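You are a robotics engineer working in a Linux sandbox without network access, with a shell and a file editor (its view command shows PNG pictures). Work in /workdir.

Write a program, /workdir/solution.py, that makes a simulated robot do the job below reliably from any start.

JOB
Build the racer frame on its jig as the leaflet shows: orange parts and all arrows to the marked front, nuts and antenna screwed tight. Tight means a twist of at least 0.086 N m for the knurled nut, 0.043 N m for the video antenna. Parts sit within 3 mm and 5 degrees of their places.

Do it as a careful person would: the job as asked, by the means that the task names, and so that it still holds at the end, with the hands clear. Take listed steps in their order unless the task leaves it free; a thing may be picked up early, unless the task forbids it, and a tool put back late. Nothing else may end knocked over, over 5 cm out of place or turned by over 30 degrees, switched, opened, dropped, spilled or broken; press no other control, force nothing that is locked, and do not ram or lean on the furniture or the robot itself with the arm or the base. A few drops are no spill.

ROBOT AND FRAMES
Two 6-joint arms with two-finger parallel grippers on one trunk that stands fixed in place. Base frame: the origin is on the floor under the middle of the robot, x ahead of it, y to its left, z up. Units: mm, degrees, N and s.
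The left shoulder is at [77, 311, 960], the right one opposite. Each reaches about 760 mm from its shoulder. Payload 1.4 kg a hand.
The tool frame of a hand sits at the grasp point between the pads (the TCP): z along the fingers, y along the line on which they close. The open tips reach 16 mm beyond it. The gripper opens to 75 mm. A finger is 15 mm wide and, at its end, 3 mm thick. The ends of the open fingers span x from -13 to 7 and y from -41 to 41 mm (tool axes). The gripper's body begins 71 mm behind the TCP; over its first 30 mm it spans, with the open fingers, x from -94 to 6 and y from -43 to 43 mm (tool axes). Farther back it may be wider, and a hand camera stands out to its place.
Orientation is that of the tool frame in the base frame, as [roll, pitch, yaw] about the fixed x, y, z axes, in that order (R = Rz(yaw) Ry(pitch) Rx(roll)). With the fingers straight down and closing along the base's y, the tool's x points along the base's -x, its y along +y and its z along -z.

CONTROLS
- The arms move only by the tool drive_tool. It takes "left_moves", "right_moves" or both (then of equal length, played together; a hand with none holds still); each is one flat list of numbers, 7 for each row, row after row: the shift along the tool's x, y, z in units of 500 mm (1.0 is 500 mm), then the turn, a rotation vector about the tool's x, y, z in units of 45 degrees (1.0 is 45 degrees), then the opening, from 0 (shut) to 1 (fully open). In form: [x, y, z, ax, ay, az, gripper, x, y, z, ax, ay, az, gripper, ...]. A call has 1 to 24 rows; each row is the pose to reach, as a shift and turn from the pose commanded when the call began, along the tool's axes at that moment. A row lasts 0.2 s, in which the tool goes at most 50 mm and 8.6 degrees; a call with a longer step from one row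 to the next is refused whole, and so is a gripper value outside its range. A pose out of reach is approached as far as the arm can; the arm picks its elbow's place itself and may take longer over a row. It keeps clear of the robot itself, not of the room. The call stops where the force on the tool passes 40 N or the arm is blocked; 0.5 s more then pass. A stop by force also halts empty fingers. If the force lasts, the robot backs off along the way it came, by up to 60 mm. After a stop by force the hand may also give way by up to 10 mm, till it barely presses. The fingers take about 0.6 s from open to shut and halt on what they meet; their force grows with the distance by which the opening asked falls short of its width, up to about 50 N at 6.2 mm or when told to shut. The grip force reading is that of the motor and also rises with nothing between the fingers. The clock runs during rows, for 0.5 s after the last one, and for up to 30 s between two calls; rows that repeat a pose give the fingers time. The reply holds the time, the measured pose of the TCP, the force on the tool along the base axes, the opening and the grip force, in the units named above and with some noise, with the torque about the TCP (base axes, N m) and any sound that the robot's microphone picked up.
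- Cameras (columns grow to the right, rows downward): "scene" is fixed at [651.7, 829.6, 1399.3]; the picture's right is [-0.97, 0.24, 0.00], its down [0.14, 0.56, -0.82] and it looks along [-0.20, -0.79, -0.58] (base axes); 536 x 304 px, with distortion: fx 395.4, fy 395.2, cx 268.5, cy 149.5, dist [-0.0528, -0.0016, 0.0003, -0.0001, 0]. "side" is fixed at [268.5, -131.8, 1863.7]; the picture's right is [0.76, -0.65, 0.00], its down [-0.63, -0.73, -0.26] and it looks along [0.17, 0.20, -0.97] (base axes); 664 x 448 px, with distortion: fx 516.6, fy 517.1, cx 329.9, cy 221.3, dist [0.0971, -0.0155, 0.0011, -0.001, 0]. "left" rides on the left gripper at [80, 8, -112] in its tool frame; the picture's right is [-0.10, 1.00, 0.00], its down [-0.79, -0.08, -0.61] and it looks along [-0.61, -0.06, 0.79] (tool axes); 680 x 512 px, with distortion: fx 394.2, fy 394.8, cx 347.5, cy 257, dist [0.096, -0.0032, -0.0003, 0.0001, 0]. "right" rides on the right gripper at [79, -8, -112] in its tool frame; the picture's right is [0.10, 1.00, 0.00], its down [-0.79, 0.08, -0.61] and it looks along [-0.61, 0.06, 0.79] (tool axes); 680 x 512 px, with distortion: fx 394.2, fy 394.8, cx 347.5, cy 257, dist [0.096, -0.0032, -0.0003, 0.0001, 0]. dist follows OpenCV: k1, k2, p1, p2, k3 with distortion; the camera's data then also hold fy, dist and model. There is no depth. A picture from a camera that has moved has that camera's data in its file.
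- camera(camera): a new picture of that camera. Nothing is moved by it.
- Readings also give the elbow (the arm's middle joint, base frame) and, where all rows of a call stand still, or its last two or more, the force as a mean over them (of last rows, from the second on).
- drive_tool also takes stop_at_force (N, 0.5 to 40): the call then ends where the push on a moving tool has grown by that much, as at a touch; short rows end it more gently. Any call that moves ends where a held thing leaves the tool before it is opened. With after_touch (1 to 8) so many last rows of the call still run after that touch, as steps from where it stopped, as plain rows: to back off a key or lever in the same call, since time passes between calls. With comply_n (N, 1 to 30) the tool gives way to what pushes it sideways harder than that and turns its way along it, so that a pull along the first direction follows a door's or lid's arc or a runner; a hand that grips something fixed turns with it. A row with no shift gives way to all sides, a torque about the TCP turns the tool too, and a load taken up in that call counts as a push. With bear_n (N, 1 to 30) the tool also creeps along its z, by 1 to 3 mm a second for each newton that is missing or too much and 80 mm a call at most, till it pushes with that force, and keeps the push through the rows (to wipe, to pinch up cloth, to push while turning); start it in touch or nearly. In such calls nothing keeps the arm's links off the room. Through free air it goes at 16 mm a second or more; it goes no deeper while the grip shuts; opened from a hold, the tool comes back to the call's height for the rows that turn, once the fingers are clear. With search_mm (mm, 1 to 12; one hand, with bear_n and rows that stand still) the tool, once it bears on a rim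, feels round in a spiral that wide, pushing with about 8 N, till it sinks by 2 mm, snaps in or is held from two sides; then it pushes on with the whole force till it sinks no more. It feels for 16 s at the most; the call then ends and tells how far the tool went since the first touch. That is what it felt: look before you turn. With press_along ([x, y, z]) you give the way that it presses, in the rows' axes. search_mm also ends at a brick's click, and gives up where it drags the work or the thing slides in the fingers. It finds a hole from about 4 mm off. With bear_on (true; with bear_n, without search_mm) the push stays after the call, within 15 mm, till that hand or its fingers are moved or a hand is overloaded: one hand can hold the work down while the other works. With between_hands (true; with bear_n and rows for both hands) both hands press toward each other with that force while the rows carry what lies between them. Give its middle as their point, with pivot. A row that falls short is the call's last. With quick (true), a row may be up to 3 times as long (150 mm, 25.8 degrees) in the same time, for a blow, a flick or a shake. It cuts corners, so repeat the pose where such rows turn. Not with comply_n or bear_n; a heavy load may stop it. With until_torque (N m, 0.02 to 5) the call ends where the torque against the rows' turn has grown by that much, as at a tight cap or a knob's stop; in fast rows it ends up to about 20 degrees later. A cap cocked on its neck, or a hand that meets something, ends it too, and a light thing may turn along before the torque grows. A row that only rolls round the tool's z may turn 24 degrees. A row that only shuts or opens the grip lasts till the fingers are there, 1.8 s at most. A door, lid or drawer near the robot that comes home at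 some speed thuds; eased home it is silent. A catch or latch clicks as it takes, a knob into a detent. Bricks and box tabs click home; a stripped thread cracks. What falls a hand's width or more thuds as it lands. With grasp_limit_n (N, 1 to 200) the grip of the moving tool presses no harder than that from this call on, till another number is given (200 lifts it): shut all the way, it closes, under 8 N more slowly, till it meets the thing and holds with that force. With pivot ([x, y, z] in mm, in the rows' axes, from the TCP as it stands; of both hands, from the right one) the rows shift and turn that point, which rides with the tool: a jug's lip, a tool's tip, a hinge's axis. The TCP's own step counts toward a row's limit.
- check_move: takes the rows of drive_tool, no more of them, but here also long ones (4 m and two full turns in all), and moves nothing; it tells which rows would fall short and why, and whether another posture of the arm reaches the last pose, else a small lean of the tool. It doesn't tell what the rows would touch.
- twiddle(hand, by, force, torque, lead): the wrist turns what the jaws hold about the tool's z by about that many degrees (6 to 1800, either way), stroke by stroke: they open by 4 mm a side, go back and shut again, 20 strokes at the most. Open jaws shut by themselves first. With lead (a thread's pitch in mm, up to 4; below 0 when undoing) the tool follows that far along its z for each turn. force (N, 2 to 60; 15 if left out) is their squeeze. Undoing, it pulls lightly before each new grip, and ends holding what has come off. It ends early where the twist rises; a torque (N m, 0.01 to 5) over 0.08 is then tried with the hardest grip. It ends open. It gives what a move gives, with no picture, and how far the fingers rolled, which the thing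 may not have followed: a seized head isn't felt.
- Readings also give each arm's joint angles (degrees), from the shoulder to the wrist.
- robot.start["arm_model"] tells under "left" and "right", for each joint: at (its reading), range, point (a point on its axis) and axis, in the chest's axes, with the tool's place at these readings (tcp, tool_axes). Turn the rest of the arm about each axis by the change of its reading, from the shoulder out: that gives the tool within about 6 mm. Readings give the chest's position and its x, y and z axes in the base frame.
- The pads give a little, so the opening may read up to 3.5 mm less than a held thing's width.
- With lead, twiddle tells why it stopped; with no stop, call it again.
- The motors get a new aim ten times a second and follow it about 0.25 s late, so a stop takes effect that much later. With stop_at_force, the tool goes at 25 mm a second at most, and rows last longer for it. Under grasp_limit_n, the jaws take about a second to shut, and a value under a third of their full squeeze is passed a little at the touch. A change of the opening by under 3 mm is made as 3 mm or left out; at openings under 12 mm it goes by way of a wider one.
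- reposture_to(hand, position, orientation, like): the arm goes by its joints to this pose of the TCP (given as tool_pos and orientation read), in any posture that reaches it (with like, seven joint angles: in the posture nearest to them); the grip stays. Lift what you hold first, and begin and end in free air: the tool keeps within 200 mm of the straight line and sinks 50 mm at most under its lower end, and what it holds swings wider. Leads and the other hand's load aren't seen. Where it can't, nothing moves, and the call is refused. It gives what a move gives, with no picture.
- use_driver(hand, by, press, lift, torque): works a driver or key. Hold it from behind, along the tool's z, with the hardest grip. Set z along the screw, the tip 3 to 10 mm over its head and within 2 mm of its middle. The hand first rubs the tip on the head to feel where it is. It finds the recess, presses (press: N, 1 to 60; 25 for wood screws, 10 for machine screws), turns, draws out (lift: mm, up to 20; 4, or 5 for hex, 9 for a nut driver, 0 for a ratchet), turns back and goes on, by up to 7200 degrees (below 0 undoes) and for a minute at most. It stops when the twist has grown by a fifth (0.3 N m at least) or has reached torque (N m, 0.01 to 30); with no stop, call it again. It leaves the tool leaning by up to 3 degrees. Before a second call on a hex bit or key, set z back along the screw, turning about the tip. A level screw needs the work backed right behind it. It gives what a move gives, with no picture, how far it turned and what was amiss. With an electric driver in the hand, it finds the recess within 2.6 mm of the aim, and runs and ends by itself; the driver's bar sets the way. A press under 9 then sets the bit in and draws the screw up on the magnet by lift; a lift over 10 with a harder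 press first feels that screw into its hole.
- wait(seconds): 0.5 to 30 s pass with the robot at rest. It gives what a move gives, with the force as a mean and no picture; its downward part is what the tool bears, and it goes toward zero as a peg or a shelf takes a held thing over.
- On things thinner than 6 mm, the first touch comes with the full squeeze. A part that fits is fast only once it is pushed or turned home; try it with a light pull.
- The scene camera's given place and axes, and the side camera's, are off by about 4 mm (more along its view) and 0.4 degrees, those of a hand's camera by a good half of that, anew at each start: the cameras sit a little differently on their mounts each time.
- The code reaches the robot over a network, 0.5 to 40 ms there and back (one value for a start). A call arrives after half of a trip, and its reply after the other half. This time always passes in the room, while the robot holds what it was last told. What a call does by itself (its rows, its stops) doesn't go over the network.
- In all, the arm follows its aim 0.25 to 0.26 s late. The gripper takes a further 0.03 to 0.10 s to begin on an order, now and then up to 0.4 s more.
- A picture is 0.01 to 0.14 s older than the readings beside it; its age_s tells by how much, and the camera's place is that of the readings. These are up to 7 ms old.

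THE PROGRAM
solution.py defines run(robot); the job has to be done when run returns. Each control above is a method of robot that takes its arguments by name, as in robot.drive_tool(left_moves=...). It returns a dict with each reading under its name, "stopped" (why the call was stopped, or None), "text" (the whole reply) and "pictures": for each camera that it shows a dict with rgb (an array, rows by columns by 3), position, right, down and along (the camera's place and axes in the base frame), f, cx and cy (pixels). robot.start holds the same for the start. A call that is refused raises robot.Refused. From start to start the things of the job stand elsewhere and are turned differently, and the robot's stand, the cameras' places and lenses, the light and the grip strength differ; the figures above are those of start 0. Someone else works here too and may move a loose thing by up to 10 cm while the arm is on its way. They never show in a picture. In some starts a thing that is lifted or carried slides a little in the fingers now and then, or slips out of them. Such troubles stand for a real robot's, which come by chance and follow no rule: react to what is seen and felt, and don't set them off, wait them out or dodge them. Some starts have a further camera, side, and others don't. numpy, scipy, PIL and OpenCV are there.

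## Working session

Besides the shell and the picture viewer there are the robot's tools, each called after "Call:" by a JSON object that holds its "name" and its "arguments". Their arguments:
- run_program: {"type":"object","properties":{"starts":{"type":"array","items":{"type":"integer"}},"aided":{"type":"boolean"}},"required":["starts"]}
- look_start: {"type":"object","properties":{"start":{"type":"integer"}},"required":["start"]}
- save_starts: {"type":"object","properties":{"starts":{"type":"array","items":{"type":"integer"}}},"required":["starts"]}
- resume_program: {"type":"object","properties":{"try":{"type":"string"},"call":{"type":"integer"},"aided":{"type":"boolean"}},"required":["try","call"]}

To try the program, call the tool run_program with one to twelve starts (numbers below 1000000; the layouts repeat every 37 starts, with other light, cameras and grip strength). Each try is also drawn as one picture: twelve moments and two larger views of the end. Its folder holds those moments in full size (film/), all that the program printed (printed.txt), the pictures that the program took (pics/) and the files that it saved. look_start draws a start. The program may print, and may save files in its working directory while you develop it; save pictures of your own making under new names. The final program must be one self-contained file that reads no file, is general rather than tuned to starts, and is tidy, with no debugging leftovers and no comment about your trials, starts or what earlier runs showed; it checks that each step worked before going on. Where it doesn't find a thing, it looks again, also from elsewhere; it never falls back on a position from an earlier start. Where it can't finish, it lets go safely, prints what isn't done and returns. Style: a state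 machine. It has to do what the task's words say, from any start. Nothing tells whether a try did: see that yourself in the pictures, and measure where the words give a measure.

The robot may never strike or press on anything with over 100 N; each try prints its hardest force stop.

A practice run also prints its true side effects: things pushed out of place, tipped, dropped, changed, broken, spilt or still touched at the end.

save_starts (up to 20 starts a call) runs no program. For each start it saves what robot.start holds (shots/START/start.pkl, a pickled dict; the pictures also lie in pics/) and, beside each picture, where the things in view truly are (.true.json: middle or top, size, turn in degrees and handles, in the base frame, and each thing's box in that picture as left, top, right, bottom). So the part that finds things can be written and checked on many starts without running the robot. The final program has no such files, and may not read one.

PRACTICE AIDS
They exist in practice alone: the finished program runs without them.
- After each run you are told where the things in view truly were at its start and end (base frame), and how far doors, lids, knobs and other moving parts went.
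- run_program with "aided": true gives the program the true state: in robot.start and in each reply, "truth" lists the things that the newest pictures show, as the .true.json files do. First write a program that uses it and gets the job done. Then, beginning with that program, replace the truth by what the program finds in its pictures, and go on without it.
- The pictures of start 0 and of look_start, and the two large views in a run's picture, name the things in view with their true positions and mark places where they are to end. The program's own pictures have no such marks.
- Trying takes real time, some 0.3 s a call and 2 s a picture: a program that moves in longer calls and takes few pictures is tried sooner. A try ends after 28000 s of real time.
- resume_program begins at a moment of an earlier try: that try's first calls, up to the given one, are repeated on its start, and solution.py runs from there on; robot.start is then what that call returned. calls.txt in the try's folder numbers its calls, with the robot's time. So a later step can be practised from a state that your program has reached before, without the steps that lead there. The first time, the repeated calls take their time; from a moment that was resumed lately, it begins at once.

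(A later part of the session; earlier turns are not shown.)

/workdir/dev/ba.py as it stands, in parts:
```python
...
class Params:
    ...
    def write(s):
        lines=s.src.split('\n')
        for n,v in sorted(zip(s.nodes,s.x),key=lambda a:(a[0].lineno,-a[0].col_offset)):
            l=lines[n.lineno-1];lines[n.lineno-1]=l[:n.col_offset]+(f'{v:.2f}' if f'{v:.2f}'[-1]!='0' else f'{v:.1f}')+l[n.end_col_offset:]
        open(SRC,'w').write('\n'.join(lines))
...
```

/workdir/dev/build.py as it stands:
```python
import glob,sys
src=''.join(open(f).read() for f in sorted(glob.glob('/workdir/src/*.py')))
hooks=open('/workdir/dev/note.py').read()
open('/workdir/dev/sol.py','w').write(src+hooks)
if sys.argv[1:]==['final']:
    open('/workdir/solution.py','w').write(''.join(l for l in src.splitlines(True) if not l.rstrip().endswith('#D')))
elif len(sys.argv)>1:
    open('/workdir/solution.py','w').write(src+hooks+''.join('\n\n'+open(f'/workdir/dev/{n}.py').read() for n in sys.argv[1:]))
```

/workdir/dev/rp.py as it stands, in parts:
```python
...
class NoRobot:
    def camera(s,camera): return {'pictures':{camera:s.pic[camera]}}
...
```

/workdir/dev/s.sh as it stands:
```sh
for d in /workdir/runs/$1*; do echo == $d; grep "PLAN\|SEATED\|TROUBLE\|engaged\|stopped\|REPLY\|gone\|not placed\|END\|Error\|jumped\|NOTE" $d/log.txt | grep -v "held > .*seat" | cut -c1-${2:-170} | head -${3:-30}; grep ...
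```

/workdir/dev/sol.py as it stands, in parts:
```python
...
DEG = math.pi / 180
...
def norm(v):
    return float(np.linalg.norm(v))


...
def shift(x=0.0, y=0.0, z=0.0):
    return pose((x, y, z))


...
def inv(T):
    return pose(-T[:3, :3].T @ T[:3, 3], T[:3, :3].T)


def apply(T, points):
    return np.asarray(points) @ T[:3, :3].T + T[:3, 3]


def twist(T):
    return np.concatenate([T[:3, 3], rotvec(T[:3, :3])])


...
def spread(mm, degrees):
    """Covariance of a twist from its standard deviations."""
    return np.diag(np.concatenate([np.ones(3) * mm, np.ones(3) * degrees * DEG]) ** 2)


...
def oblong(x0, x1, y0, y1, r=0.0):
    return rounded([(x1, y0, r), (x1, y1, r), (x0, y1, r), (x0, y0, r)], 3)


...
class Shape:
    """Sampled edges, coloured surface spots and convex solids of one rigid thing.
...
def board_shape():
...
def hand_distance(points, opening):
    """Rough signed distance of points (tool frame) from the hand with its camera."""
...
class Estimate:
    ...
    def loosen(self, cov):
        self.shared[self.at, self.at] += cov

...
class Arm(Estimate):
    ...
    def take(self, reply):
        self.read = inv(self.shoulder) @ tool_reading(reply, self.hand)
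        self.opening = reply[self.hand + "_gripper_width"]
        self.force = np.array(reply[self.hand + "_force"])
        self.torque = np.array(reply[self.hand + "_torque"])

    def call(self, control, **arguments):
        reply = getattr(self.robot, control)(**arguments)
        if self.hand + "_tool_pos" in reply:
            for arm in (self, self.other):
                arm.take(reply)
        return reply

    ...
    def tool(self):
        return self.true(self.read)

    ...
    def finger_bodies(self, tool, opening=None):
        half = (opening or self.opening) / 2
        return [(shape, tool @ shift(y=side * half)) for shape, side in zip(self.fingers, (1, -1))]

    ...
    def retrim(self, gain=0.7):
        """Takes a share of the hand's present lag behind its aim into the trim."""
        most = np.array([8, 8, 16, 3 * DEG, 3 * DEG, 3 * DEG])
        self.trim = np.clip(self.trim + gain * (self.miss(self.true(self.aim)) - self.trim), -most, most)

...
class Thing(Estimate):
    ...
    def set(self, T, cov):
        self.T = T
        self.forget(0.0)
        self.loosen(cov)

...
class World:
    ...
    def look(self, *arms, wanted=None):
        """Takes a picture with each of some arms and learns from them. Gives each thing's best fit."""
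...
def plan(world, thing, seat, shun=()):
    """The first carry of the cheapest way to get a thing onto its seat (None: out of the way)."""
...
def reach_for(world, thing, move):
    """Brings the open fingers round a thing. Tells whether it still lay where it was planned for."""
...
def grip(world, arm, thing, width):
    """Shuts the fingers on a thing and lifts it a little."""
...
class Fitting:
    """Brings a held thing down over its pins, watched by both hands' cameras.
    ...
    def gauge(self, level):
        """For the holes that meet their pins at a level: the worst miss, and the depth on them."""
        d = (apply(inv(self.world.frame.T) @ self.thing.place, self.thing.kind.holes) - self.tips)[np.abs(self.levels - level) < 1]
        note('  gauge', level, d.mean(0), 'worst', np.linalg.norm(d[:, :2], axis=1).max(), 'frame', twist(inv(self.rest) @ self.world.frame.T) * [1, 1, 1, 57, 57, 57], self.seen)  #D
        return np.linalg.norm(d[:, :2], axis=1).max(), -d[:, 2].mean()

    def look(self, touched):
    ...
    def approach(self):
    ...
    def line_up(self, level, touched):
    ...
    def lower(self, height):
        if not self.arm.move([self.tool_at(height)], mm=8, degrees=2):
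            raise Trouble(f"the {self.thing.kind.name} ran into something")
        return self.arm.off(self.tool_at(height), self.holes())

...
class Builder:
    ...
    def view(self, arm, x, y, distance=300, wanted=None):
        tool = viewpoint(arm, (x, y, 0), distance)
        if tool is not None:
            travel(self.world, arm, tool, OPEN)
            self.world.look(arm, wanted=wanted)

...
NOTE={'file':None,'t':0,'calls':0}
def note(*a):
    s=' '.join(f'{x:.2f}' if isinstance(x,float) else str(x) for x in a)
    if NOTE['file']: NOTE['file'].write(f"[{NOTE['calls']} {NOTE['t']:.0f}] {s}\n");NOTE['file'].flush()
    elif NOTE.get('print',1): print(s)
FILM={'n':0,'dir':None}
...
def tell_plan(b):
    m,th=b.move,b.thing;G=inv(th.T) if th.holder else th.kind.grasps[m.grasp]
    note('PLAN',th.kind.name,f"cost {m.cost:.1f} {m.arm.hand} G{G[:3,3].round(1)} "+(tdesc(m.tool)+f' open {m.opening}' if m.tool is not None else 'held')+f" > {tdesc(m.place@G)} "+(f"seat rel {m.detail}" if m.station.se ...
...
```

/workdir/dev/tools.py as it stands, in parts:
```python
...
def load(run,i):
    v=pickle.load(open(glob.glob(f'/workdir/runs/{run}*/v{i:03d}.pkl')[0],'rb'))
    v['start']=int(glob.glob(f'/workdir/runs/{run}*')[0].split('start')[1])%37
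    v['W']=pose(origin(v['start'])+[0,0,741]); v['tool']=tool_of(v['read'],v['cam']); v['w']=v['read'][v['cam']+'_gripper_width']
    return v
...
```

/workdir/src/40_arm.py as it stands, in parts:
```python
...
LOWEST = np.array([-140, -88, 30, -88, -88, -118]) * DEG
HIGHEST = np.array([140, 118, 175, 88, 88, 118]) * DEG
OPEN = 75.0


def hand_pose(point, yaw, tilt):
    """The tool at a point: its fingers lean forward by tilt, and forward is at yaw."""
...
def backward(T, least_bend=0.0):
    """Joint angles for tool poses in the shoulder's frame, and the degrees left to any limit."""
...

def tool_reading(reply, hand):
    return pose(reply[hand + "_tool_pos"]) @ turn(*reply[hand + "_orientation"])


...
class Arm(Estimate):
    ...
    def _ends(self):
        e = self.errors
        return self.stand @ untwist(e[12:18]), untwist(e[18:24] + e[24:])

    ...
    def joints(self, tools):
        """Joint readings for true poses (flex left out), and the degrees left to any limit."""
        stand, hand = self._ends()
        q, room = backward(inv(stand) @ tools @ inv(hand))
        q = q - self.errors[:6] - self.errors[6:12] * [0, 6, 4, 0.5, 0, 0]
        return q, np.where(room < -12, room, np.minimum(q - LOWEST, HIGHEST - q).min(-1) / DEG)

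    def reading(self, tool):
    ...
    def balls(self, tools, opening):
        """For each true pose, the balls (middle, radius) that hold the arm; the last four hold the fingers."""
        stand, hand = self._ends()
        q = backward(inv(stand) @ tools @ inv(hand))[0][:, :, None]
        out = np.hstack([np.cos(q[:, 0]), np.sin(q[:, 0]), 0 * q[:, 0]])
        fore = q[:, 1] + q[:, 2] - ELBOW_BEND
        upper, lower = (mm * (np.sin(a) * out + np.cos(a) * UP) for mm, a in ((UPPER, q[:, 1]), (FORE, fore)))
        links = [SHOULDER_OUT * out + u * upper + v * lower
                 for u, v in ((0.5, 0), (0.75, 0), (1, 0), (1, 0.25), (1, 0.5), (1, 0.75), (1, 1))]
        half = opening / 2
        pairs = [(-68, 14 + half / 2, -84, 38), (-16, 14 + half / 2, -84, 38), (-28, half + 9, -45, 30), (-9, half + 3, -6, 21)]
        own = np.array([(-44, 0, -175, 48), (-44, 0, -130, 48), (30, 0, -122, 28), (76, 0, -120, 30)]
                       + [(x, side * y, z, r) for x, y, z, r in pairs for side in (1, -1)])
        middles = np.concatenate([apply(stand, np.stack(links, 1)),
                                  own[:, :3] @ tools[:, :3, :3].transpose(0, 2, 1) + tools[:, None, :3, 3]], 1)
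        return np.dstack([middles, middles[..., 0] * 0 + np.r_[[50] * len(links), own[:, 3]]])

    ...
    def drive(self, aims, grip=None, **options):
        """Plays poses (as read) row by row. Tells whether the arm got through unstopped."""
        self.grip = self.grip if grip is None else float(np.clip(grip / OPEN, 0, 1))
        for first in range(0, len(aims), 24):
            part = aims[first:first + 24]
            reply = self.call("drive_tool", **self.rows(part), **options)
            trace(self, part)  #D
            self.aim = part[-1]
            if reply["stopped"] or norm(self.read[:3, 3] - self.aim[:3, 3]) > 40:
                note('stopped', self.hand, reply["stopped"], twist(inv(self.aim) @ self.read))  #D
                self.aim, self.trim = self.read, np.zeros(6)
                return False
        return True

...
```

Call:
{"name": "run_program", "arguments": {"starts": [0]}}

```text
start 0: the program ran to its end; ended at 7 s after 700 calls; force stops 0; side effects: none; picture: runs/017_start0/film.png
truly, at the start (base frame, mm): orange motor arm middle [462.0, 262.0, 769.0], turned -90.0 degrees; orange motor arm middle [590.0, 262.0, 769.0], turned -90.0 degrees; blue motor arm middle [526.0, 262.0, 769.0], turned -90.0 degrees; blue motor arm middle [654.0, 262.0, 769.0], turned -90.0 degrees; arm clamp middle [643.0, -138.0, 750.0], turned -90.0 degrees; speed controller middle [553.0, -138.0, 752.0], turned 0.0 degrees; flight controller middle [553.0, -214.0, 752.0], turned -90.0 degrees; camera cage middle [466.0, -124.0, 756.0], turned -54.0 degrees; tail mount middle [501.0, -339.0, 751.0], turned -81.0 degrees; top plate middle [643.0, -242.0, 751.0], turned -90.0 degrees; knurled nut middle [443.0, 106.0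, 746.0], turned -90.0 degrees; knurled nut middle [443.0, 52.0, 746.0], turned -90.0 degrees; knurled nut middle [443.0, -2.0, 746.0], turned -90.0 degrees; knurled nut middle [443.0, -56.0, 746.0], turned -90.0 degrees; video antenna middle [553.0, -275.0, 768.0], turned -90.0 degrees
truly, at the end (base frame, mm): orange motor arm middle [462.0, 262.0, 769.0], turned -90.0 degrees; orange motor arm middle [590.0, 262.0, 769.0], turned -90.0 degrees; blue motor arm middle [526.0, 262.0, 769.0], turned -90.0 degrees; blue motor arm middle [654.0, 262.0, 769.0], turned -90.0 degrees; arm clamp middle [643.0, -138.0, 750.0], turned -90.0 degrees; speed controller middle [553.0, -138.0, 752.0], turned 0.0 degrees; flight controller middle [553.0, -214.0, 752.0], turned -90.0 degrees; camera cage middle [466.0, -124.0, 756.0], turned -54.0 degrees; tail mount middle [501.0, -339.0, 751.0], turned -81.0 degrees; top plate middle [643.0, -242.0, 751.0], turned -90.0 degrees; knurled nut middle [443.0, 106.0, 746.0], turned -90.0 degrees; knurled nut middle [443.0, 52.0, 746.0], turned -90.0 degrees; knurled nut middle [443.0, -2.0, 746.0], turned -90.0 degrees; knurled nut middle [443.0, -56.0, 746.0], turned -90.0 degrees; video antenna middle [553.0, -275.0, 768.0], turned -90.0 degrees
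```

```bash
cd /workdir; cat > dev/t32.py <<'E'
import sys;sys.path.insert(0,'dev')
from sol import *
import pickle,re,collections
D=pickle.load(open('runs/017_start0/body.pkl','rb'))
c=collections.Counter(re.sub(r'[-\d.]+','#',r)[:150] for T,r in D)
for k,v in c.most_common(8): print(v,k)
slab=np.array([(160,y,z) for y in range(-440,441,4) for z in range(800,851,4)]+[(x,y,850) for y in range(-440,441,4) for x in range(100,160,4)])
base=np.array([(60+40*np.cos(a),-300+40*np.sin(a),z) for a in np.linspace(0,6.28,30) for z in range(850,1000,5)])
rows=[]
for T,r in D:
    bad='row 5' in r
    if 'row 4' in r: continue
    cam=apply(T,(79,-8,-112));l=apply(inv(T),slab)
    rows.append((bad,hand_distance(l,75).min(),hand_distance(apply(inv(T),base),75).min(),np.linalg.norm(slab-cam,axis=1).min(),*cam))
rows=np.array(rows);b=rows[:,0]>0
print(len(rows),b.sum())
for k,n in ((1,'hand-slab'),(2,'hand-base'),(3,'cam-slab')):
    print(n,'bad',np.percentile(rows[b,k],[0,10,50,75,90,97,100]),'ok',np.percentile(rows[~b,k],[0,1,3,10,50]))
print(rows[b][np.argsort(-rows[b,1])][:14].round())
print(rows[~b][np.argsort(rows[~b,1])][:8].round())
E
python3 dev/t32.py
```

```text
563 every row is in reach
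132 right hand would fall short: row # (row #: the arm would meet the robot's body; short by # mm and # degrees; no clear posture reaches the last pose fr
5 right hand would fall short: row #, # (row #: the arm would meet the robot's body; short by # mm and # degrees; no clear posture reaches the last pose
695 132
hand-slab bad [-47.84 -20.55 -15.23  -9.17  -4.5   -0.48  46.28] ok [-12.84  -7.05  -1.42   6.27  42.95]
hand-base bad [  1.77  24.84 132.97 203.2  253.46 288.45 308.74] ok [  4.72  16.37  27.71  54.21 117.8 ]
cam-slab bad [  1.     3.69  15.56  32.44  76.38  96.02 125.02] ok [18.57 24.45 29.23 39.72 83.1 ]
[[   1.   46.   12.   84.  134. -297.  934.]
 [   1.   44.   24.  116.  134. -346.  966.]
 [   1.    6.  206.   25.  173.  -19.  869.]
 [   1.    1.   81.   20.  174. -180.  863.]
 [   1.   -1.  288.   28.  188.   86.  837.]
 [   1.   -2.  164.   27.  187.  -91.  831.]
 [   1.   -2.  156.   28.  188.  -80.  800.]
 [   1.   -2.   42.   15.  128. -401.  865.]
 [   1.   -4.   44.   19.  179. -223.  819.]
 [   1.   -4.   82.   14.  165. -418.  861.]
 [   1.   -4.   50.   15.  170. -331.  859.]
 [   1.   -4.  214.   10.  140.    9.  860.]
 [   1.   -4.  210.   16.  164.  -31.  863.]
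 [   1.   -4.  204.   16.  176.  -11.  845.]]
[[   0.  -13.   66.   98.  205. -277.  713.]
 [   0.  -11.  105.   91.  214. -182.  727.]
 [   0.   -9.   86.   24.  182. -449.  799.]
 [   0.   -7.   65.   51.  177. -437.  752.]
 [   0.   -7.   94.   29.  189. -444.  819.]
 [   0.   -7.   76.   92.  238. -327.  751.]
 [   0.   -7.   58.   36.  187. -232.  776.]
 [   0.   -7.   43.   31.  191. -120.  803.]]
```

```bash
cd /workdir; python3 - <<'E'
import re
def sub(f,a,b,n=1):
    s=open(f).read();assert a in s,(f,a);open(f,'w').write(s.replace(a,b,n))
f='src/40_arm.py'
sub(f,'''OPEN = 75.0
''','''OPEN = 75.0
SLAB_FRONT, SLAB_TOP, SLAB_BOTTOM, PEDESTAL = 100.0, -110.0, -160.0, 45.0
HAND_BALLS = np.array([(-44, 0, -175, 48), (-44, 0, -130, 48), (30, 0, -122, 28), (76, 0, -120, 30)], float)
''')
sub(f,'''def tool_reading(''','''def body_gap(T):
    """For tool poses in the shoulder's frame, the hand's gap to the slab and the pedestal under the arm."""
    x, y, z = np.moveaxis(T[..., :3, :3] @ HAND_BALLS[:, :3].T + T[..., :3, 3:], -2, 0)
    slab = np.hypot(np.maximum(x - SLAB_FRONT, 0), np.maximum(np.maximum(z - SLAB_TOP, SLAB_BOTTOM - z), 0))
    return (np.minimum(slab, np.hypot(x, y) - PEDESTAL) - HAND_BALLS[:, 3]).min(-1)


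def tool_reading(''')
sub(f,'''        """Joint readings for true poses (flex left out), and the degrees left to any limit."""
        stand, hand = self._ends()
        q, room = backward(inv(stand) @ tools @ inv(hand))
        q = q - self.errors[:6] - self.errors[6:12] * [0, 6, 4, 0.5, 0, 0]
        return q, np.where(room < -12, room, np.minimum(q - LOWEST, HIGHEST - q).min(-1) / DEG)
''','''        """Joint readings for true poses (flex left out), and the degrees left to any limit or the robot's body."""
        stand, hand = self._ends()
        local = inv(stand) @ tools @ inv(hand)
        q, room = backward(local)
        q = q - self.errors[:6] - self.errors[6:12] * [0, 6, 4, 0.5, 0, 0]
        room = np.where(room < -12, room, np.minimum(q - LOWEST, HIGHEST - q).min(-1) / DEG)
        return q, np.minimum(room, (body_gap(local) - 18) / 2.5)
''')
sub(f,'''        own = np.array([(-44, 0, -175, 48), (-44, 0, -130, 48), (30, 0, -122, 28), (76, 0, -120, 30)]
                       + [(x, side * y, z, r) for x, y, z, r in pairs for side in (1, -1)])
''','''        own = np.vstack([HAND_BALLS, [(x, side * y, z, r) for x, y, z, r in pairs for side in (1, -1)]])
''')
sub(f,'''            if reply["stopped"] or norm(self.read[:3, 3] - self.aim[:3, 3]) > 40:''','''            if reply["stopped"] or "out of reach" in reply["text"] or norm(self.read[:3, 3] - self.aim[:3, 3]) > 40:''')
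E
python3 dev/build.py; cat >> dev/t32.py <<'E'
S=inv(shift(60,-300,960))
g=np.array([body_gap(S@T) for T,r in D if 'row 4' not in r]);print('gap bad',np.percentile(g[b],[0,50,90,97,100]),'ok',np.percentile(g[~b],[0,1,3,10,25,50]))
E
python3 dev/t32.py | tail -1; grep -h "out of reach" runs/01[2-4]*/log.txt | cut -c1-200 | head
```

```text
gap bad [-48.   -23.66  -8.66  -1.2   33.75] ok [-17.01  -8.08  -3.31   8.59  24.93  48.57]
```

```bash
cd /workdir; cat > dev/ed.py <<'E'
def sub(f,a,b,n=1):
    import glob
    f=glob.glob(f'/workdir/src/{f}*')[0]
    s=open(f).read();assert a in s,(f,a);assert n!=1 or s.count(a)==1,('many',f,a);open(f,'w').write(s.replace(a,b))
E
python3 - <<'E'
import sys;sys.path.insert(0,'dev')
from ed import sub
sub('60','''        view.fingers = arm.finger_bodies(inv(arm.mount)) + other.finger_bodies(T @ other.tool)
''','''        own = arm.finger_bodies(inv(arm.mount)) + [(self.slab, T @ arm.stand)]
        view.fingers = own + other.finger_bodies(T @ other.tool)
''')
sub('60','''        view.fingers[2:] = other.finger_bodies(board.T @ other.tool)''','''        view.fingers = own + other.finger_bodies(board.T @ other.tool)''')
sub('60','''        self.board = board_shape()
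''','''        self.board, self.slab = board_shape(), Shape()
        self.slab.slab(oblong(-140, SLAB_FRONT + 5, -740, 740), SLAB_BOTTOM, SLAB_TOP + 5)
''')
E
cat > dev/x_p.py <<'E'
def prepare(builder,state):
    w=builder.world
    if not hasattr(w,'slab'):
        w.slab=Shape();w.slab.slab(oblong(-140, SLAB_FRONT + 5, -740, 740), SLAB_BOTTOM, SLAB_TOP + 5)
E
python3 dev/build.py hook x_p; echo '{"max_steps":10,"max_wall":500,"resume":"/workdir/runs/014_start21/ck0337.pkl"}' > dev/cfg.json
```

```text
(no output)
```

Call:
{"name": "resume_program", "arguments": {"try": "014_start21", "call": 337, "aided": true}}

```text
start 21: the program ran to its end; ended at 486 s after 100 calls; force stops 0; side effects: none; picture: runs/018_start21/film.png
truly, at the start (base frame, mm): orange motor arm middle [312.0, 262.0, 769.0], turned -90.0 degrees; orange motor arm middle [440.0, 262.0, 769.0], turned -90.0 degrees; blue motor arm middle [376.0, 262.0, 769.0], turned -90.0 degrees; blue motor arm middle [504.0, 262.0, 769.0], turned -90.0 degrees; arm clamp middle [493.0, -138.0, 750.0], turned -90.0 degrees; speed controller middle [403.0, -138.0, 752.0], turned 0.0 degrees; flight controller middle [403.0, -214.0, 752.0], turned -90.0 degrees; camera cage middle [271.0, -149.0, 756.0], turned 9.0 degrees; tail mount middle [262.0, -308.0, 760.0], turned -83.0 degrees; top plate middle [493.0, -242.0, 751.0], turned -90.0 degrees; knurled nut middle [291.0, 114.0, 746.0], turned 94.0 degrees; knurled nut middle [293.0, 52.0, 746.0], turned -90.0 degrees; knurled nut middle [309.0, 21.0, 746.0], turned -117.0 degrees; knurled nut middle [304.0, -45.0, 746.0], turned 51.0 degrees; video antenna middle [420.0, -257.0, 749.0], turned 152.0 degrees; bottom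 plate middle [438.0, 25.0, 781.0], turned -90.0 degrees
truly, at the end (base frame, mm): orange motor arm middle [387.0, -26.0, 781.0], turned -135.0 degrees; orange motor arm middle [386.0, 76.0, 781.0], turned 135.0 degrees; blue motor arm middle [489.0, -26.0, 781.0], turned -45.0 degrees; blue motor arm middle [488.0, 77.0, 781.0], turned 46.0 degrees; arm clamp middle [438.0, 25.0, 767.0], turned -90.0 degrees; speed controller middle [437.0, 25.0, 772.0], turned -90.0 degrees; flight controller middle [437.0, 25.0, 780.0], turned -90.0 degrees; camera cage middle [390.0, 25.0, 777.0], turned -90.0 degrees; tail mount middle [484.0, 26.0, 781.0], turned -90.0 degrees; top plate middle [438.0, 25.0, 794.0], turned -90.0 degrees; knurled nut middle [291.0, 114.0, 746.0], turned 94.0 degrees; knurled nut middle [293.0, 52.0, 746.0], turned -90.0 degrees; knurled nut middle [309.0, 21.0, 746.0], turned -117.0 degrees; knurled nut middle [304.0, -45.0, 746.0], turned 51.0 degrees; video antenna middle [421.0, -256.0, 749.0], turned 77.0 degrees; bottom plate middle [438.0, 25.0, 781.0], turned -90.0 degrees
halted
steps left 5
```

```bash
cd /workdir; sh dev/s.sh 018 200 40
```

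```text
== /workdir/runs/018_start21
[337 0] PLAN tail mount cost 5.7 right G[29.  -4.4 29.3] y97t24 open 38.6 > y90t24 seat rel 0.0
[357 402]   jumped tail mount 0.38 0.68 [ 0.21  0.05 -4.61  2.13  0.19  0.  ]
[374 416] SEATED tail mount [-0.11  0.35  0.25 -0.3   0.38 -0.21] frame [-0.23  0.09 -0.07  0.11 -0.25 -0.11]
[374 416] PLAN camera cage cost 0.9 right G[-31.2   0.   28.5] y99t18 open 41.0 > y-0t18 seat rel 0.0
[384 430]   jumped camera cage 0.46 0.76 [ 0.09 -0.42 -5.4  -0.72 20.34 -0.09]
[409 456] SEATED camera cage [ 0.27  0.44  0.45  0.16  0.64 -0.05] frame [-0.48  0.23  0.27  0.07 -0.23  0.11]
[409 456] PLAN top plate cost 1.3 right G[-3.1  0.  12.6] y0t24 open 55 > y0t24 seat rel 0.0
[437 486] SEATED top plate [-0.2  -0.05 -0.13 -0.02 -0.18  0.27] frame [-0.45 -0.1   0.19 -0.05 -0.14  0.05]
[437 486] END
[437 486] STATE choose wall 306 cpu 32
```

```bash
cd /workdir; cat > dev/x_nut.py <<'E'
def tr(w,tag,name='knurled nut'):
    ts=[t for t in w.robot.truth or [] if t['name'] in(name,'bottom plate','top plate') and abs(t['centre'][0]-438)<80 and abs(t['centre'][1]-25)<60]
    note('NOTE',tag,[(t['name'][:3],t['centre'],t['yaw'],t['tilt']) for t in ts])
def prepare(builder,state):
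    w=builder.world;L,R=w.arms;k=w.kinds['nut']
    for a in w.arms: a.take(w.robot.start)
    keep=np.abs(k.grasps[:,2,2]+1)<1e-6
    k.grasps,k.widths,k.touches,k.costs=k.grasps[keep][:1]@shift(1.2),k.widths[keep][:1],k.touches[keep][:1],k.costs[keep][:1]
    seat=shift(-28,28,53)
    nut=max([t for t in w.things if t.kind is k and t.lying],key=lambda t:t.T[1,3])
    builder.thing=nut
    while nut.lying:
        builder.move=m=plan(w,nut,w.frame.T@seat);tell_plan(builder)
        if reach_for(w,nut,m): grip(w,m.arm,nut,15)
    builder.move=m=plan(w,nut,w.frame.T@seat);tell_plan(builder);arm=m.arm
    f=Fitting(w,nut,inv(w.frame.T)@m.place);f.approach();lv=f.levels.max();f.line_up(lv,False)
    P(open(f"ck{NOTE['calls']:04d}.pkl",'wb')).dump((builder,'choose',FILM['n']))
    for d in (0,1,2,3,4,5):
        arm.retrim(np.array([0.6, 0.6, 0.5, 0.3, 0.3, 0.3]));f.lower(lv-d);f.look(True);note('NOTE',d,f.gauge(lv),arm.force);tr(w,d)
    for i in range(6):
        r=arm.call('twiddle',hand=arm.hand,by=180,force=10,lead=1.0);note('NOTE',r['text'][-400:].replace('\n',' | '))
        arm.aim=arm.read
        if nut.holder:
            nut.set(nut.place,spread(1,1));nut.holder=arm.held=None;nut.goal=seat
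        nut.loosen(spread(1,1));w.look(arm,arm.other);tr(w,i);note('NOTE nut',twist(inv(w.frame.T)@nut.T),arm.tool[:3,3])
    raise KeyboardInterrupt
E
python3 dev/build.py hook x_nut; echo '{"max_wall":900,"resume":"/workdir/runs/018_start21/ck0437.pkl"}' > dev/cfg.json
```

```text
(no output)
```

Call:
{"name": "resume_program", "arguments": {"try": "018_start21", "call": 437, "aided": true}}

```text
start 21: the program ran to its end; ended at 642 s after 61 calls; force stops 0; side effects: fr lid is still touched; picture: runs/019_start21/film.png
truly, at the start (base frame, mm): orange motor arm middle [312.0, 262.0, 769.0], turned -90.0 degrees; orange motor arm middle [440.0, 262.0, 769.0], turned -90.0 degrees; blue motor arm middle [376.0, 262.0, 769.0], turned -90.0 degrees; blue motor arm middle [504.0, 262.0, 769.0], turned -90.0 degrees; arm clamp middle [493.0, -138.0, 750.0], turned -90.0 degrees; speed controller middle [403.0, -138.0, 752.0], turned 0.0 degrees; flight controller middle [403.0, -214.0, 752.0], turned -90.0 degrees; camera cage middle [271.0, -149.0, 756.0], turned 9.0 degrees; tail mount middle [262.0, -308.0, 760.0], turned -83.0 degrees; top plate middle [493.0, -242.0, 751.0], turned -90.0 degrees; knurled nut middle [291.0, 114.0, 746.0], turned 94.0 degrees; knurled nut middle [293.0, 52.0, 746.0], turned -90.0 degrees; knurled nut middle [309.0, 21.0, 746.0], turned -117.0 degrees; knurled nut middle [304.0, -45.0, 746.0], turned 51.0 degrees; video antenna middle [420.0, -257.0, 749.0], turned 152.0 degrees; bottom plate middle [438.0, 25.0, 781.0], turned -90.0 degrees
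truly, at the end (base frame, mm): orange motor arm middle [387.0, -26.0, 781.0], turned -135.0 degrees; orange motor arm middle [387.0, 76.0, 781.0], turned 135.0 degrees; blue motor arm middle [490.0, -26.0, 781.0], turned -45.0 degrees; blue motor arm middle [489.0, 77.0, 781.0], turned 46.0 degrees; arm clamp middle [438.0, 25.0, 767.0], turned -90.0 degrees; speed controller middle [438.0, 25.0, 772.0], turned -90.0 degrees; flight controller middle [438.0, 25.0, 780.0], turned -90.0 degrees; camera cage middle [391.0, 25.0, 777.0], turned -90.0 degrees; tail mount middle [485.0, 25.0, 781.0], turned -90.0 degrees; top plate middle [439.0, 25.0, 794.0], turned -90.0 degrees; knurled nut middle [410.0, 53.0, 801.0], turned -109.0 degrees; knurled nut middle [293.0, 52.0, 746.0], turned -90.0 degrees; knurled nut middle [309.0, 21.0, 746.0], turned -117.0 degrees; knurled nut middle [304.0, -45.0, 746.0], turned 51.0 degrees; video antenna middle [421.0, -256.0, 749.0], turned 77.0 degrees; bottom plate middle [438.0, 25.0, 781.0], turned -90.0 degrees
halted
steps left 5
```

```bash
cd /workdir; sh dev/s.sh 019 330 60
```

```text
== /workdir/runs/019_start21
[437 0] PLAN knurled nut cost 1.6 left G[ 0.   0.  17.7] y-88t0 open 28 > y-120t-0 seat rel 1.5
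[465 533] NOTE 0 (np.float64(0.5120201047997461), np.float64(0.06280625211635993)) [ 1.4 -1.   0.2]
[465 533] NOTE 0 [('top', [438.0, 25.0, 794.0], -90.0, 0), ('knu', [411.0, 53.0, 809.0], -109.0, 6), ('bot', [438.0, 25.0, 781.0], -90.0, 0)]
[468 535] NOTE 1 (np.float64(0.5928548001047537), np.float64(0.18282087265255598)) [-0.7  0.2  0.4]
[468 535] NOTE 1 [('top', [438.0, 25.0, 794.0], -90.0, 0), ('knu', [411.0, 53.0, 808.0], -109.0, 6), ('bot', [438.0, 25.0, 781.0], -90.0, 0)]
[471 537] NOTE 2 (np.float64(0.11543477120921214), np.float64(2.1363934688528587)) [ 0.8 -1.   0.2]
[471 537] NOTE 2 [('top', [438.0, 25.0, 794.0], -90.0, 0), ('knu', [410.0, 53.0, 806.0], -109.0, 6), ('bot', [438.0, 25.0, 781.0], -90.0, 0)]
[474 539] NOTE 3 (np.float64(0.2627397895369868), np.float64(5.062166161917695)) [ 0.9 -0.4  0. ]
[474 539] NOTE 3 [('top', [438.0, 25.0, 794.0], -90.0, 0), ('knu', [410.0, 53.0, 804.0], -109.0, 5), ('bot', [438.0, 25.0, 781.0], -90.0, 0)]
[477 540] NOTE 4 (np.float64(0.16599073329326522), np.float64(5.050385246611995)) [ 0.4 -0.6  0.1]
[477 540] NOTE 4 [('top', [438.0, 25.0, 794.0], -90.0, 0), ('knu', [410.0, 53.0, 804.0], -109.0, 5), ('bot', [438.0, 25.0, 781.0], -90.0, 0)]
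[480 543] NOTE 5 (np.float64(0.24119157144676226), np.float64(4.848568304881283)) [-1.  -0.1 -0.4]
[480 543] NOTE 5 [('top', [438.0, 25.0, 794.0], -90.0, 0), ('knu', [410.0, 53.0, 804.0], -109.0, 5), ('bot', [438.0, 25.0, 781.0], -90.0, 0)]
[481 551]   REPLY twiddle fingers rolled: 180.0 | strokes: 2
[481 551] NOTE  29.4, -132.6] | right_force: [-0.8, -0.6, 0.1] | right_mean force: [0.22, -0.19, 0.28] | right_torque: [-0.01, 0.01, 0.01] | right_gripper_width: 75.2 | right_gripper_force: 0.2 | right_joint angles: [16.9, 9.0, 0.0, 114.4, 30.9, 75.1, -27.2] | right_elbow: [119.1, -282.0, 1221.2] | chest position: [-0.0, 0.1, 95
[483 551] NOTE 0 [('top', [438.0, 25.0, 794.0], -90.0, 0), ('knu', [410.0, 54.0, 803.0], 70.0, 0), ('bot', [438.0, 26.0, 781.0], -90.0, 0)]
[483 551] NOTE nut [-27.87  28.23  56.44  -0.05   0.03  -0.78] [-26.63  28.41  74.16]
[484 569]   REPLY twiddle fingers rolled: 180.0 | strokes: 2
[484 569] NOTE , 29.3, -132.6] | right_force: [0.3, -0.1, 0.2] | right_mean force: [0.16, -0.04, 0.2] | right_torque: [-0.01, -0.01, 0.01] | right_gripper_width: 75.2 | right_gripper_force: 0.1 | right_joint angles: [16.9, 9.1, 0.0, 114.5, 30.9, 75.1, -27.2] | right_elbow: [119.1, -282.0, 1221.2] | chest position: [-0.0, 0.1, 95
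[486 569]   jumped bottom plate 0.51 0.67 [-1.5  -1.42 -1.12 -0.74  1.59  0.07]
[486 569] NOTE 1 [('top', [439.0, 26.0, 794.0], -90.0, 0), ('knu', [410.0, 54.0, 802.0], -112.0, 0), ('bot', [438.0, 26.0, 781.0], -90.0, 0)]
[486 569] NOTE nut [-28.18  28.6   56.09  -0.02  -0.    -0.78] [-25.    24.8   71.45]
[487 588]   REPLY twiddle fingers rolled: 180.0 | strokes: 2
[487 588] NOTE .4, 29.3, -132.6] | right_force: [-0.4, 0.4, -0.2] | right_mean force: [0.03, -0.09, 0.1] | right_torque: [0.01, 0.01, 0.0] | right_gripper_width: 75.2 | right_gripper_force: 0.0 | right_joint angles: [17.0, 9.1, 0.0, 114.5, 30.9, 75.1, -27.2] | right_elbow: [119.1, -282.0, 1221.2] | chest position: [-0.0, 0.1, 95
[489 588] NOTE 2 [('top', [439.0, 25.0, 794.0], -90.0, 0), ('knu', [410.0, 53.0, 802.0], 68.0, 0), ('bot', [438.0, 25.0, 781.0], -90.0, 0)]
[489 588] NOTE nut [-28.35  28.37  55.39  -0.01  -0.01  -0.78] [-25.13  24.68  71.05]
[490 607]   REPLY twiddle fingers rolled: 180.0 | strokes: 2
[490 607] NOTE , 29.3, -132.6] | right_force: [-0.5, -0.2, -0.6] | right_mean force: [-0.17, 0.01, 0.03] | right_torque: [0.01, 0.0, 0.01] | right_gripper_width: 75.2 | right_gripper_force: 0.1 | right_joint angles: [17.0, 9.1, 0.0, 114.5, 30.9, 75.1, -27.2] | right_elbow: [119.1, -282.0, 1221.2] | chest position: [-0.0, 0.1, 95
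[492 607] NOTE 3 [('top', [439.0, 25.0, 794.0], -90.0, 0), ('knu', [410.0, 53.0, 802.0], -111.0, 0), ('bot', [438.0, 25.0, 781.0], -90.0, 0)]
[492 607] NOTE nut [-28.21  28.7   55.2    0.    -0.01  -0.78] [-24.81  28.8   69.47]
[493 625]   REPLY twiddle fingers rolled: 180.0 | strokes: 2
[493 625] NOTE .3, -132.6] | right_force: [-1.3, -0.6, 0.2] | right_mean force: [-0.23, -0.1, -0.04] | right_torque: [-0.01, -0.01, -0.02] | right_gripper_width: 75.2 | right_gripper_force: 0.1 | right_joint angles: [17.0, 9.1, 0.0, 114.5, 30.9, 75.1, -27.2] | right_elbow: [119.1, -282.0, 1221.2] | chest position: [-0.0, 0.1, 95
[495 625] NOTE 4 [('top', [439.0, 24.0, 794.0], -90.0, 0), ('knu', [410.0, 53.0, 801.0], 72.0, 0), ('bot', [438.0, 25.0, 781.0], -90.0, 0)]
[495 625] NOTE nut [-28.13  28.55  54.96   0.    -0.01  -0.78] [-31.86  27.08  69.56]
[496 642]   REPLY twiddle fingers rolled: 180.0 | strokes: 2
[496 642] NOTE 4, 29.3, -132.6] | right_force: [0.2, 0.3, 0.0] | right_mean force: [0.12, 0.1, -0.03] | right_torque: [-0.01, -0.02, 0.02] | right_gripper_width: 75.2 | right_gripper_force: 0.0 | right_joint angles: [17.0, 9.1, 0.0, 114.5, 30.9, 75.1, -27.2] | right_elbow: [119.1, -282.0, 1221.2] | chest position: [-0.0, 0.1, 95
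[498 642] NOTE 5 [('top', [439.0, 25.0, 794.0], -90.0, 0), ('knu', [410.0, 53.0, 801.0], -109.0, 0), ('bot', [438.0, 25.0, 781.0], -90.0, 0)]
[498 642] NOTE nut [-27.99  28.96  54.57   0.    -0.02  -0.78] [-23.42  28.92  70.48]
[498 642] END
```

```bash
cd /workdir; cat > dev/x_nut2.py <<'E'
def run(robot):
    def tr(tag,r):
        t=[t for t in robot.camera(camera='left')['truth'] if t['name']=='knurled nut' and t['centre'][2]>790]
        ex=[l for l in r['text'].split('\n') if l and not l.startswith(('left_','right_','chest','left joints allow','right joints allow','truth'))]
        print(tag,[(x['centre'],x['yaw']) for x in t],r['left_torque'],r['left_gripper_width'],r['left_gripper_force'],ex)
    tr('seat',robot.twiddle(hand='left',by=1200,force=8,lead=0.7,torque=0.04))
    for tq in (0.07,0.1,0.15,0.25,0.4,0.7):
        tr(tq,robot.twiddle(hand='left',by=120,force=20,torque=tq))
E
python3 dev/build.py x_nut2
```

```text
(no output)
```

Call:
{"name": "resume_program", "arguments": {"try": "019_start21", "call": 498, "aided": true}}

```text
start 21: the program ran to its end; ended at 766 s after 14 calls; force stops 0; side effects: fr lid is still touched; picture: runs/020_start21/film.png
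truly, at the start (base frame, mm): orange motor arm middle [312.0, 262.0, 769.0], turned -90.0 degrees; orange motor arm middle [440.0, 262.0, 769.0], turned -90.0 degrees; blue motor arm middle [376.0, 262.0, 769.0], turned -90.0 degrees; blue motor arm middle [504.0, 262.0, 769.0], turned -90.0 degrees; arm clamp middle [493.0, -138.0, 750.0], turned -90.0 degrees; speed controller middle [403.0, -138.0, 752.0], turned 0.0 degrees; flight controller middle [403.0, -214.0, 752.0], turned -90.0 degrees; camera cage middle [271.0, -149.0, 756.0], turned 9.0 degrees; tail mount middle [262.0, -308.0, 760.0], turned -83.0 degrees; top plate middle [493.0, -242.0, 751.0], turned -90.0 degrees; knurled nut middle [291.0, 114.0, 746.0], turned 94.0 degrees; knurled nut middle [293.0, 52.0, 746.0], turned -90.0 degrees; knurled nut middle [309.0, 21.0, 746.0], turned -117.0 degrees; knurled nut middle [304.0, -45.0, 746.0], turned 51.0 degrees; video antenna middle [420.0, -257.0, 749.0], turned 152.0 degrees; bottom plate middle [438.0, 25.0, 781.0], turned -90.0 degrees
truly, at the end (base frame, mm): orange motor arm middle [387.0, -25.0, 781.0], turned -136.0 degrees; orange motor arm middle [387.0, 76.0, 781.0], turned 136.0 degrees; blue motor arm middle [490.0, -25.0, 781.0], turned -44.0 degrees; blue motor arm middle [489.0, 77.0, 781.0], turned 46.0 degrees; arm clamp middle [438.0, 25.0, 767.0], turned -90.0 degrees; speed controller middle [438.0, 25.0, 772.0], turned -90.0 degrees; flight controller middle [439.0, 26.0, 780.0], turned -90.0 degrees; camera cage middle [391.0, 26.0, 777.0], turned -90.0 degrees; tail mount middle [485.0, 25.0, 781.0], turned -90.0 degrees; top plate middle [439.0, 25.0, 794.0], turned -90.0 degrees; knurled nut middle [411.0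, 53.0, 800.0], turned -146.0 degrees; knurled nut middle [293.0, 52.0, 746.0], turned -90.0 degrees; knurled nut middle [309.0, 21.0, 746.0], turned -117.0 degrees; knurled nut middle [304.0, -45.0, 746.0], turned 51.0 degrees; video antenna middle [421.0, -256.0, 749.0], turned 77.0 degrees; bottom plate middle [438.0, 25.0, 781.0], turned -90.0 degrees
seat [([410.0, 53.0, 801.0], -128.0)] [-0.02, -0.01, 0.01] 22.8 0.0 ['t: 672.2', 'fingers rolled: 12.0', 'strokes: 2', 'stopped: the twist at the wrist rose to the torque asked for']
0.07 [([410.0, 53.0, 801.0], 112.0)] [0.01, -0.01, 0.02] 22.4 0.1 ['t: 680.6', 'fingers rolled: 120.0', 'strokes: 2']
0.1 [([410.0, 53.0, 801.0], -21.0)] [0.0, 0.02, 0.01] 22.4 0.1 ['t: 705.2', 'fingers rolled: 120.0', 'strokes: 3']
0.15 [([410.0, 53.0, 800.0], -142.0)] [-0.02, -0.01, 0.01] 22.0 0.0 ['t: 720.8', 'fingers rolled: 120.0', 'strokes: 2']
0.25 [([410.0, 53.0, 800.0], 97.0)] [0.02, 0.01, -0.01] 23.2 0.1 ['t: 735.4', 'fingers rolled: 120.0', 'strokes: 2']
0.4 [([410.0, 53.0, 800.0], -20.0)] [0.0, 0.02, 0.02] 23.6 0.0 ['t: 750.7', 'fingers rolled: 120.0', 'strokes: 2']
0.7 [([411.0, 53.0, 800.0], -146.0)] [-0.02, -0.02, 0.0] 22.8 0.1 ['t: 765.9', 'fingers rolled: 120.0', 'strokes: 2']
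```

```bash
cd /workdir; cat runs/020*/printed.txt | cut -c1-420; grep -n "gripped\|look left\|gauge" runs/019*/log.txt | head -12 | cut -c1-250
```

```text
seat [([410.0, 53.0, 801.0], -128.0)] [-0.02, -0.01, 0.01] 22.8 0.0 ['t: 672.2', 'fingers rolled: 12.0', 'strokes: 2', 'stopped: the twist at the wrist rose to the torque asked for']
0.07 [([410.0, 53.0, 801.0], 112.0)] [0.01, -0.01, 0.02] 22.4 0.1 ['t: 680.6', 'fingers rolled: 120.0', 'strokes: 2']
0.1 [([410.0, 53.0, 801.0], -21.0)] [0.0, 0.02, 0.01] 22.4 0.1 ['t: 705.2', 'fingers rolled: 120.0', 'strokes: 3']
0.15 [([410.0, 53.0, 800.0], -142.0)] [-0.02, -0.01, 0.01] 22.0 0.0 ['t: 720.8', 'fingers rolled: 120.0', 'strokes: 2']
0.25 [([410.0, 53.0, 800.0], 97.0)] [0.02, 0.01, -0.01] 23.2 0.1 ['t: 735.4', 'fingers rolled: 120.0', 'strokes: 2']
0.4 [([410.0, 53.0, 800.0], -20.0)] [0.0, 0.02, 0.02] 23.6 0.0 ['t: 750.7', 'fingers rolled: 120.0', 'strokes: 2']
0.7 [([411.0, 53.0, 800.0], -146.0)] [-0.02, -0.02, 0.0] 22.8 0.1 ['t: 765.9', 'fingers rolled: 120.0', 'strokes: 2']
6:[441 503] look left board 0.72 202 moved [ 0.9   0.05 -0.4  -0.06 -0.    0.03] botto:0.59/0.4/160 orang:0.53/0.6/367 arm c:0.75/0.1/90 top p:0.87/1.0/295 speed:0.46/0.1/56 fligh:0.56/0.3/62 camer:0.64/0.7/192 knurl:0.99/0.7/78 knurl:0.98/0.7/53 knu
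9:[443 505] look left board 0.68 134 moved [-0.18 -0.14 -0.18  0.03 -0.1  -0.01] botto:0.66/0.2/109 orang:0.53/0.6/343 arm c:0.76/0.5/72 top p:0.87/1.0/203 camer:0.72/0.7/144 knurl:0.94/0.7/80 knurl:0.86/0.7/51 knurl:0.89/0.7/76
13:[446 508] look left board 0.59 76 moved [ 0.56  0.6   0.2   0.07 -0.04 -0.06] botto:0.70/0.0/71 orang:0.49/0.7/333 arm c:0.82/0.4/52 top p:0.85/1.0/160 speed:0.55/0.0/16 camer:0.62/0.7/118 knurl:0.97/0.7/80 knurl:0.78/0.3/19 knurl:0.93/0.7/76
17:[448 512] gripped knurled nut 14.00 for 15
18:[450 513] look left board 0.79 180 moved [ 0.28  0.07 -0.09  0.05  0.02 -0.01] botto:0.67/0.0/134 orang:0.50/0.6/348 arm c:0.75/0.3/80 top p:0.87/1.0/223 speed:0.47/0.0/16 camer:0.66/0.7/222 knurl:0.94/0.7/62 knurl:1.00/0.7/42
27:[456 526] look left board 0.78 281 moved [-0.6   0.06 -0.03 -0.07  0.17 -0.18] botto:0.71/0.0/234 orang:0.63/0.9/378 orang:0.80/0.7/76 blue :0.41/0.0/13 blue :0.72/0.4/335 arm c:0.52/0.7/158 top p:0.73/1.0/468 camer:0.67/0.7/353 tail :0.74/0.1/192
31:[456 526]   gauge 9.50 [-1.95 -2.05 13.95] worst 2.83 frame [ 0.08 -0.1  -0.09 -0.05  0.05  0.03] True
36:[462 531] look left board 0.70 264 moved [-0.08  0.03 -0.09 -0.04  0.04 -0.02] botto:0.65/0.0/230 orang:0.60/0.9/376 orang:0.80/0.7/71 blue :0.73/0.5/284 arm c:0.55/0.7/160 top p:0.74/1.0/458 camer:0.63/0.7/355 tail :0.79/0.1/184 knurl:0.69/0.9/40
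40:[462 531]   gauge 9.50 [ 0.3  -0.31  3.24] worst 0.43 frame [ 0.1  -0.03 -0.06  0.02 -0.02  0.06] True
41:[462 531]   gauge 9.50 [ 0.3  -0.31  3.24] worst 0.43 frame [0. 0. 0. 0. 0. 0.] True
43:[465 533] look left board 0.65 261 moved [ 0.08 -0.15 -0.06  0.01  0.04 -0.  ] botto:0.62/0.0/225 orang:0.66/0.9/376 orang:0.78/0.7/71 blue :0.78/0.5/277 arm c:0.52/0.7/158 top p:0.73/1.0/448 camer:0.61/0.7/356 tail :0.77/0.1/181 knurl:0.64/1.0/40
47:[465 533]   gauge 9.50 [ 0.51  0.04 -0.06] worst 0.51 frame [ 0.24 -0.09  0.06  0.08 -0.04  0.07] True
```

```bash
cd /workdir; cat > dev/x_nut2.py <<'E'
def run(robot):
    def tr(tag,r):
        t=[t for t in robot.camera(camera='left')['truth'] if t['name']=='knurled nut' and t['centre'][2]>790]
        ex=[l for l in r['text'].split('\n') if l and not l.startswith(('left_','right_','chest','left joints allow','right joints allow','truth'))]
        print(tag,[(x['centre'],x['yaw']) for x in t],r['left_torque'],r['left_gripper_width'],r['left_gripper_force'],ex,flush=True)
    tr('seat',robot.twiddle(hand='left',by=720,force=8,lead=0.7,torque=0.075))
    tr('seat',robot.twiddle(hand='left',by=500,force=8,lead=0.7,torque=0.075))
    for f in (2,4,6,8,12,18,25,35,50):
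        for k in range(2):
            r=robot.drive_tool(left_moves=[0,0,0,0,0,-20/45,.3]*2)
            r=robot.drive_tool(left_moves=[0,0,0,0,0,0,0]*6,grasp_limit_n=f)
            g=r['left_gripper_force']
            r=robot.drive_tool(left_moves=[v for a in (5,10,15,20,20) for v in (0,0,0,0,0,a/45,0)])
            tr((f,g),r)
            r=robot.drive_tool(left_moves=[0,0,0,0,0,0,.3]*3)
E
python3 dev/build.py x_nut2
```

```text
(no output)
```

Call:
{"name": "resume_program", "arguments": {"try": "019_start21", "call": 498, "aided": true}}

```text
start 21: the program ran to its end; ended at 909 s after 94 calls; force stops 0; side effects: none; picture: runs/021_start21/film.png
truly, at the start (base frame, mm): orange motor arm middle [312.0, 262.0, 769.0], turned -90.0 degrees; orange motor arm middle [440.0, 262.0, 769.0], turned -90.0 degrees; blue motor arm middle [376.0, 262.0, 769.0], turned -90.0 degrees; blue motor arm middle [504.0, 262.0, 769.0], turned -90.0 degrees; arm clamp middle [493.0, -138.0, 750.0], turned -90.0 degrees; speed controller middle [403.0, -138.0, 752.0], turned 0.0 degrees; flight controller middle [403.0, -214.0, 752.0], turned -90.0 degrees; camera cage middle [271.0, -149.0, 756.0], turned 9.0 degrees; tail mount middle [262.0, -308.0, 760.0], turned -83.0 degrees; top plate middle [493.0, -242.0, 751.0], turned -90.0 degrees; knurled nut middle [291.0, 114.0, 746.0], turned 94.0 degrees; knurled nut middle [293.0, 52.0, 746.0], turned -90.0 degrees; knurled nut middle [309.0, 21.0, 746.0], turned -117.0 degrees; knurled nut middle [304.0, -45.0, 746.0], turned 51.0 degrees; video antenna middle [420.0, -257.0, 749.0], turned 152.0 degrees; bottom plate middle [438.0, 25.0, 781.0], turned -90.0 degrees
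truly, at the end (base frame, mm): orange motor arm middle [386.0, -25.0, 781.0], turned -138.0 degrees; orange motor arm middle [387.0, 76.0, 781.0], turned 135.0 degrees; blue motor arm middle [490.0, -26.0, 781.0], turned -45.0 degrees; blue motor arm middle [490.0, 76.0, 781.0], turned 46.0 degrees; arm clamp middle [438.0, 25.0, 767.0], turned -90.0 degrees; speed controller middle [439.0, 25.0, 772.0], turned -90.0 degrees; flight controller middle [439.0, 25.0, 780.0], turned -90.0 degrees; camera cage middle [391.0, 25.0, 777.0], turned -90.0 degrees; tail mount middle [485.0, 25.0, 781.0], turned -90.0 degrees; top plate middle [439.0, 25.0, 794.0], turned -90.0 degrees; knurled nut middle [411.0, 53.0, 799.0], turned 140.0 degrees; knurled nut middle [293.0, 52.0, 746.0], turned -90.0 degrees; knurled nut middle [309.0, 21.0, 746.0], turned -117.0 degrees; knurled nut middle [304.0, -45.0, 746.0], turned 51.0 degrees; video antenna middle [421.0, -256.0, 749.0], turned 77.0 degrees; bottom plate middle [438.0, 25.0, 781.0], turned -90.0 degrees
seat [([410.0, 53.0, 800.0], 67.0)] [0.01, 0.03, -0.01] 74.8 0.0 ['t: 729.0', 'fingers rolled: 540.0', 'strokes: 4']
seat [([410.0, 53.0, 799.0], 70.0)] [0.04, 0.01, 0.0] 74.4 0.2 ['t: 796.2', 'fingers rolled: 360.0', 'strokes: 3']
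(2, 2.8) [([410.0, 53.0, 799.0], 68.0)] [-0.03, -0.02, 0.0] 13.6 5.1 ['t: 803.7']
(2, 5.9) [([410.0, 53.0, 799.0], 51.0)] [-0.04, -0.03, -0.02] 14.4 5.8 ['t: 809.9']
(4, 6.9) [([410.0, 53.0, 799.0], 27.0)] [-0.02, -0.04, 0.02] 13.6 5.4 ['t: 816.1']
(4, 6.4) [([410.0, 53.0, 799.0], 25.0)] [-0.01, -0.04, -0.01] 13.6 1.9 ['t: 822.2']
(6, 4.7) [([410.0, 53.0, 799.0], 24.0)] [0.0, 0.01, 0.02] 13.6 4.2 ['t: 828.9']
(6, 8.4) [([410.0, 53.0, 799.0], 5.0)] [-0.02, -0.01, 0.01] 14.4 9.2 ['t: 835.1']
(8, 7.1) [([410.0, 53.0, 799.0], -18.0)] [-0.05, 0.01, 0.03] 13.6 6.8 ['t: 841.3']
(8, 8.3) [([410.0, 53.0, 799.0], -25.0)] [-0.01, -0.01, 0.0] 14.0 5.7 ['t: 847.5']
(12, 13.2) [([410.0, 53.0, 799.0], -43.0)] [0.0, -0.06, -0.01] 14.4 12.7 ['t: 853.6']
(12, 13.7) [([410.0, 53.0, 799.0], -65.0)] [0.03, 0.11, 0.07] 13.6 13.6 ['t: 859.6']
(18, 15.4) [([411.0, 53.0, 799.0], -83.0)] [0.01, -0.06, 0.0] 14.0 15.2 ['t: 865.8']
(18, 16.0) [([411.0, 53.0, 799.0], -108.0)] [-0.04, -0.02, 0.06] 13.6 15.7 ['t: 871.9']
(25, 20.3) [([410.0, 53.0, 799.0], -126.0)] [-0.04, 0.0, 0.04] 14.0 26.3 ['t: 877.9']
(25, 21.7) [([411.0, 53.0, 799.0], -152.0)] [-0.07, -0.07, 0.05] 13.2 26.1 ['t: 883.9']
(35, 33.2) [([411.0, 53.0, 799.0], -170.0)] [-0.07, 0.0, -0.01] 13.6 32.4 ['t: 889.9']
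(35, 33.0) [([411.0, 53.0, 799.0], 170.0)] [-0.13, -0.11, 0.01] 13.6 32.7 ['t: 895.8']
(50, 53.9) [([411.0, 53.0, 799.0], 159.0)] [-0.11, -0.15, -0.01] 12.8 54.0 ['t: 901.6']
(50, 54.0) [([411.0, 53.0, 799.0], 140.0)] [0.04, -0.07, 0.06] 13.6 54.0 ['t: 907.5']
```

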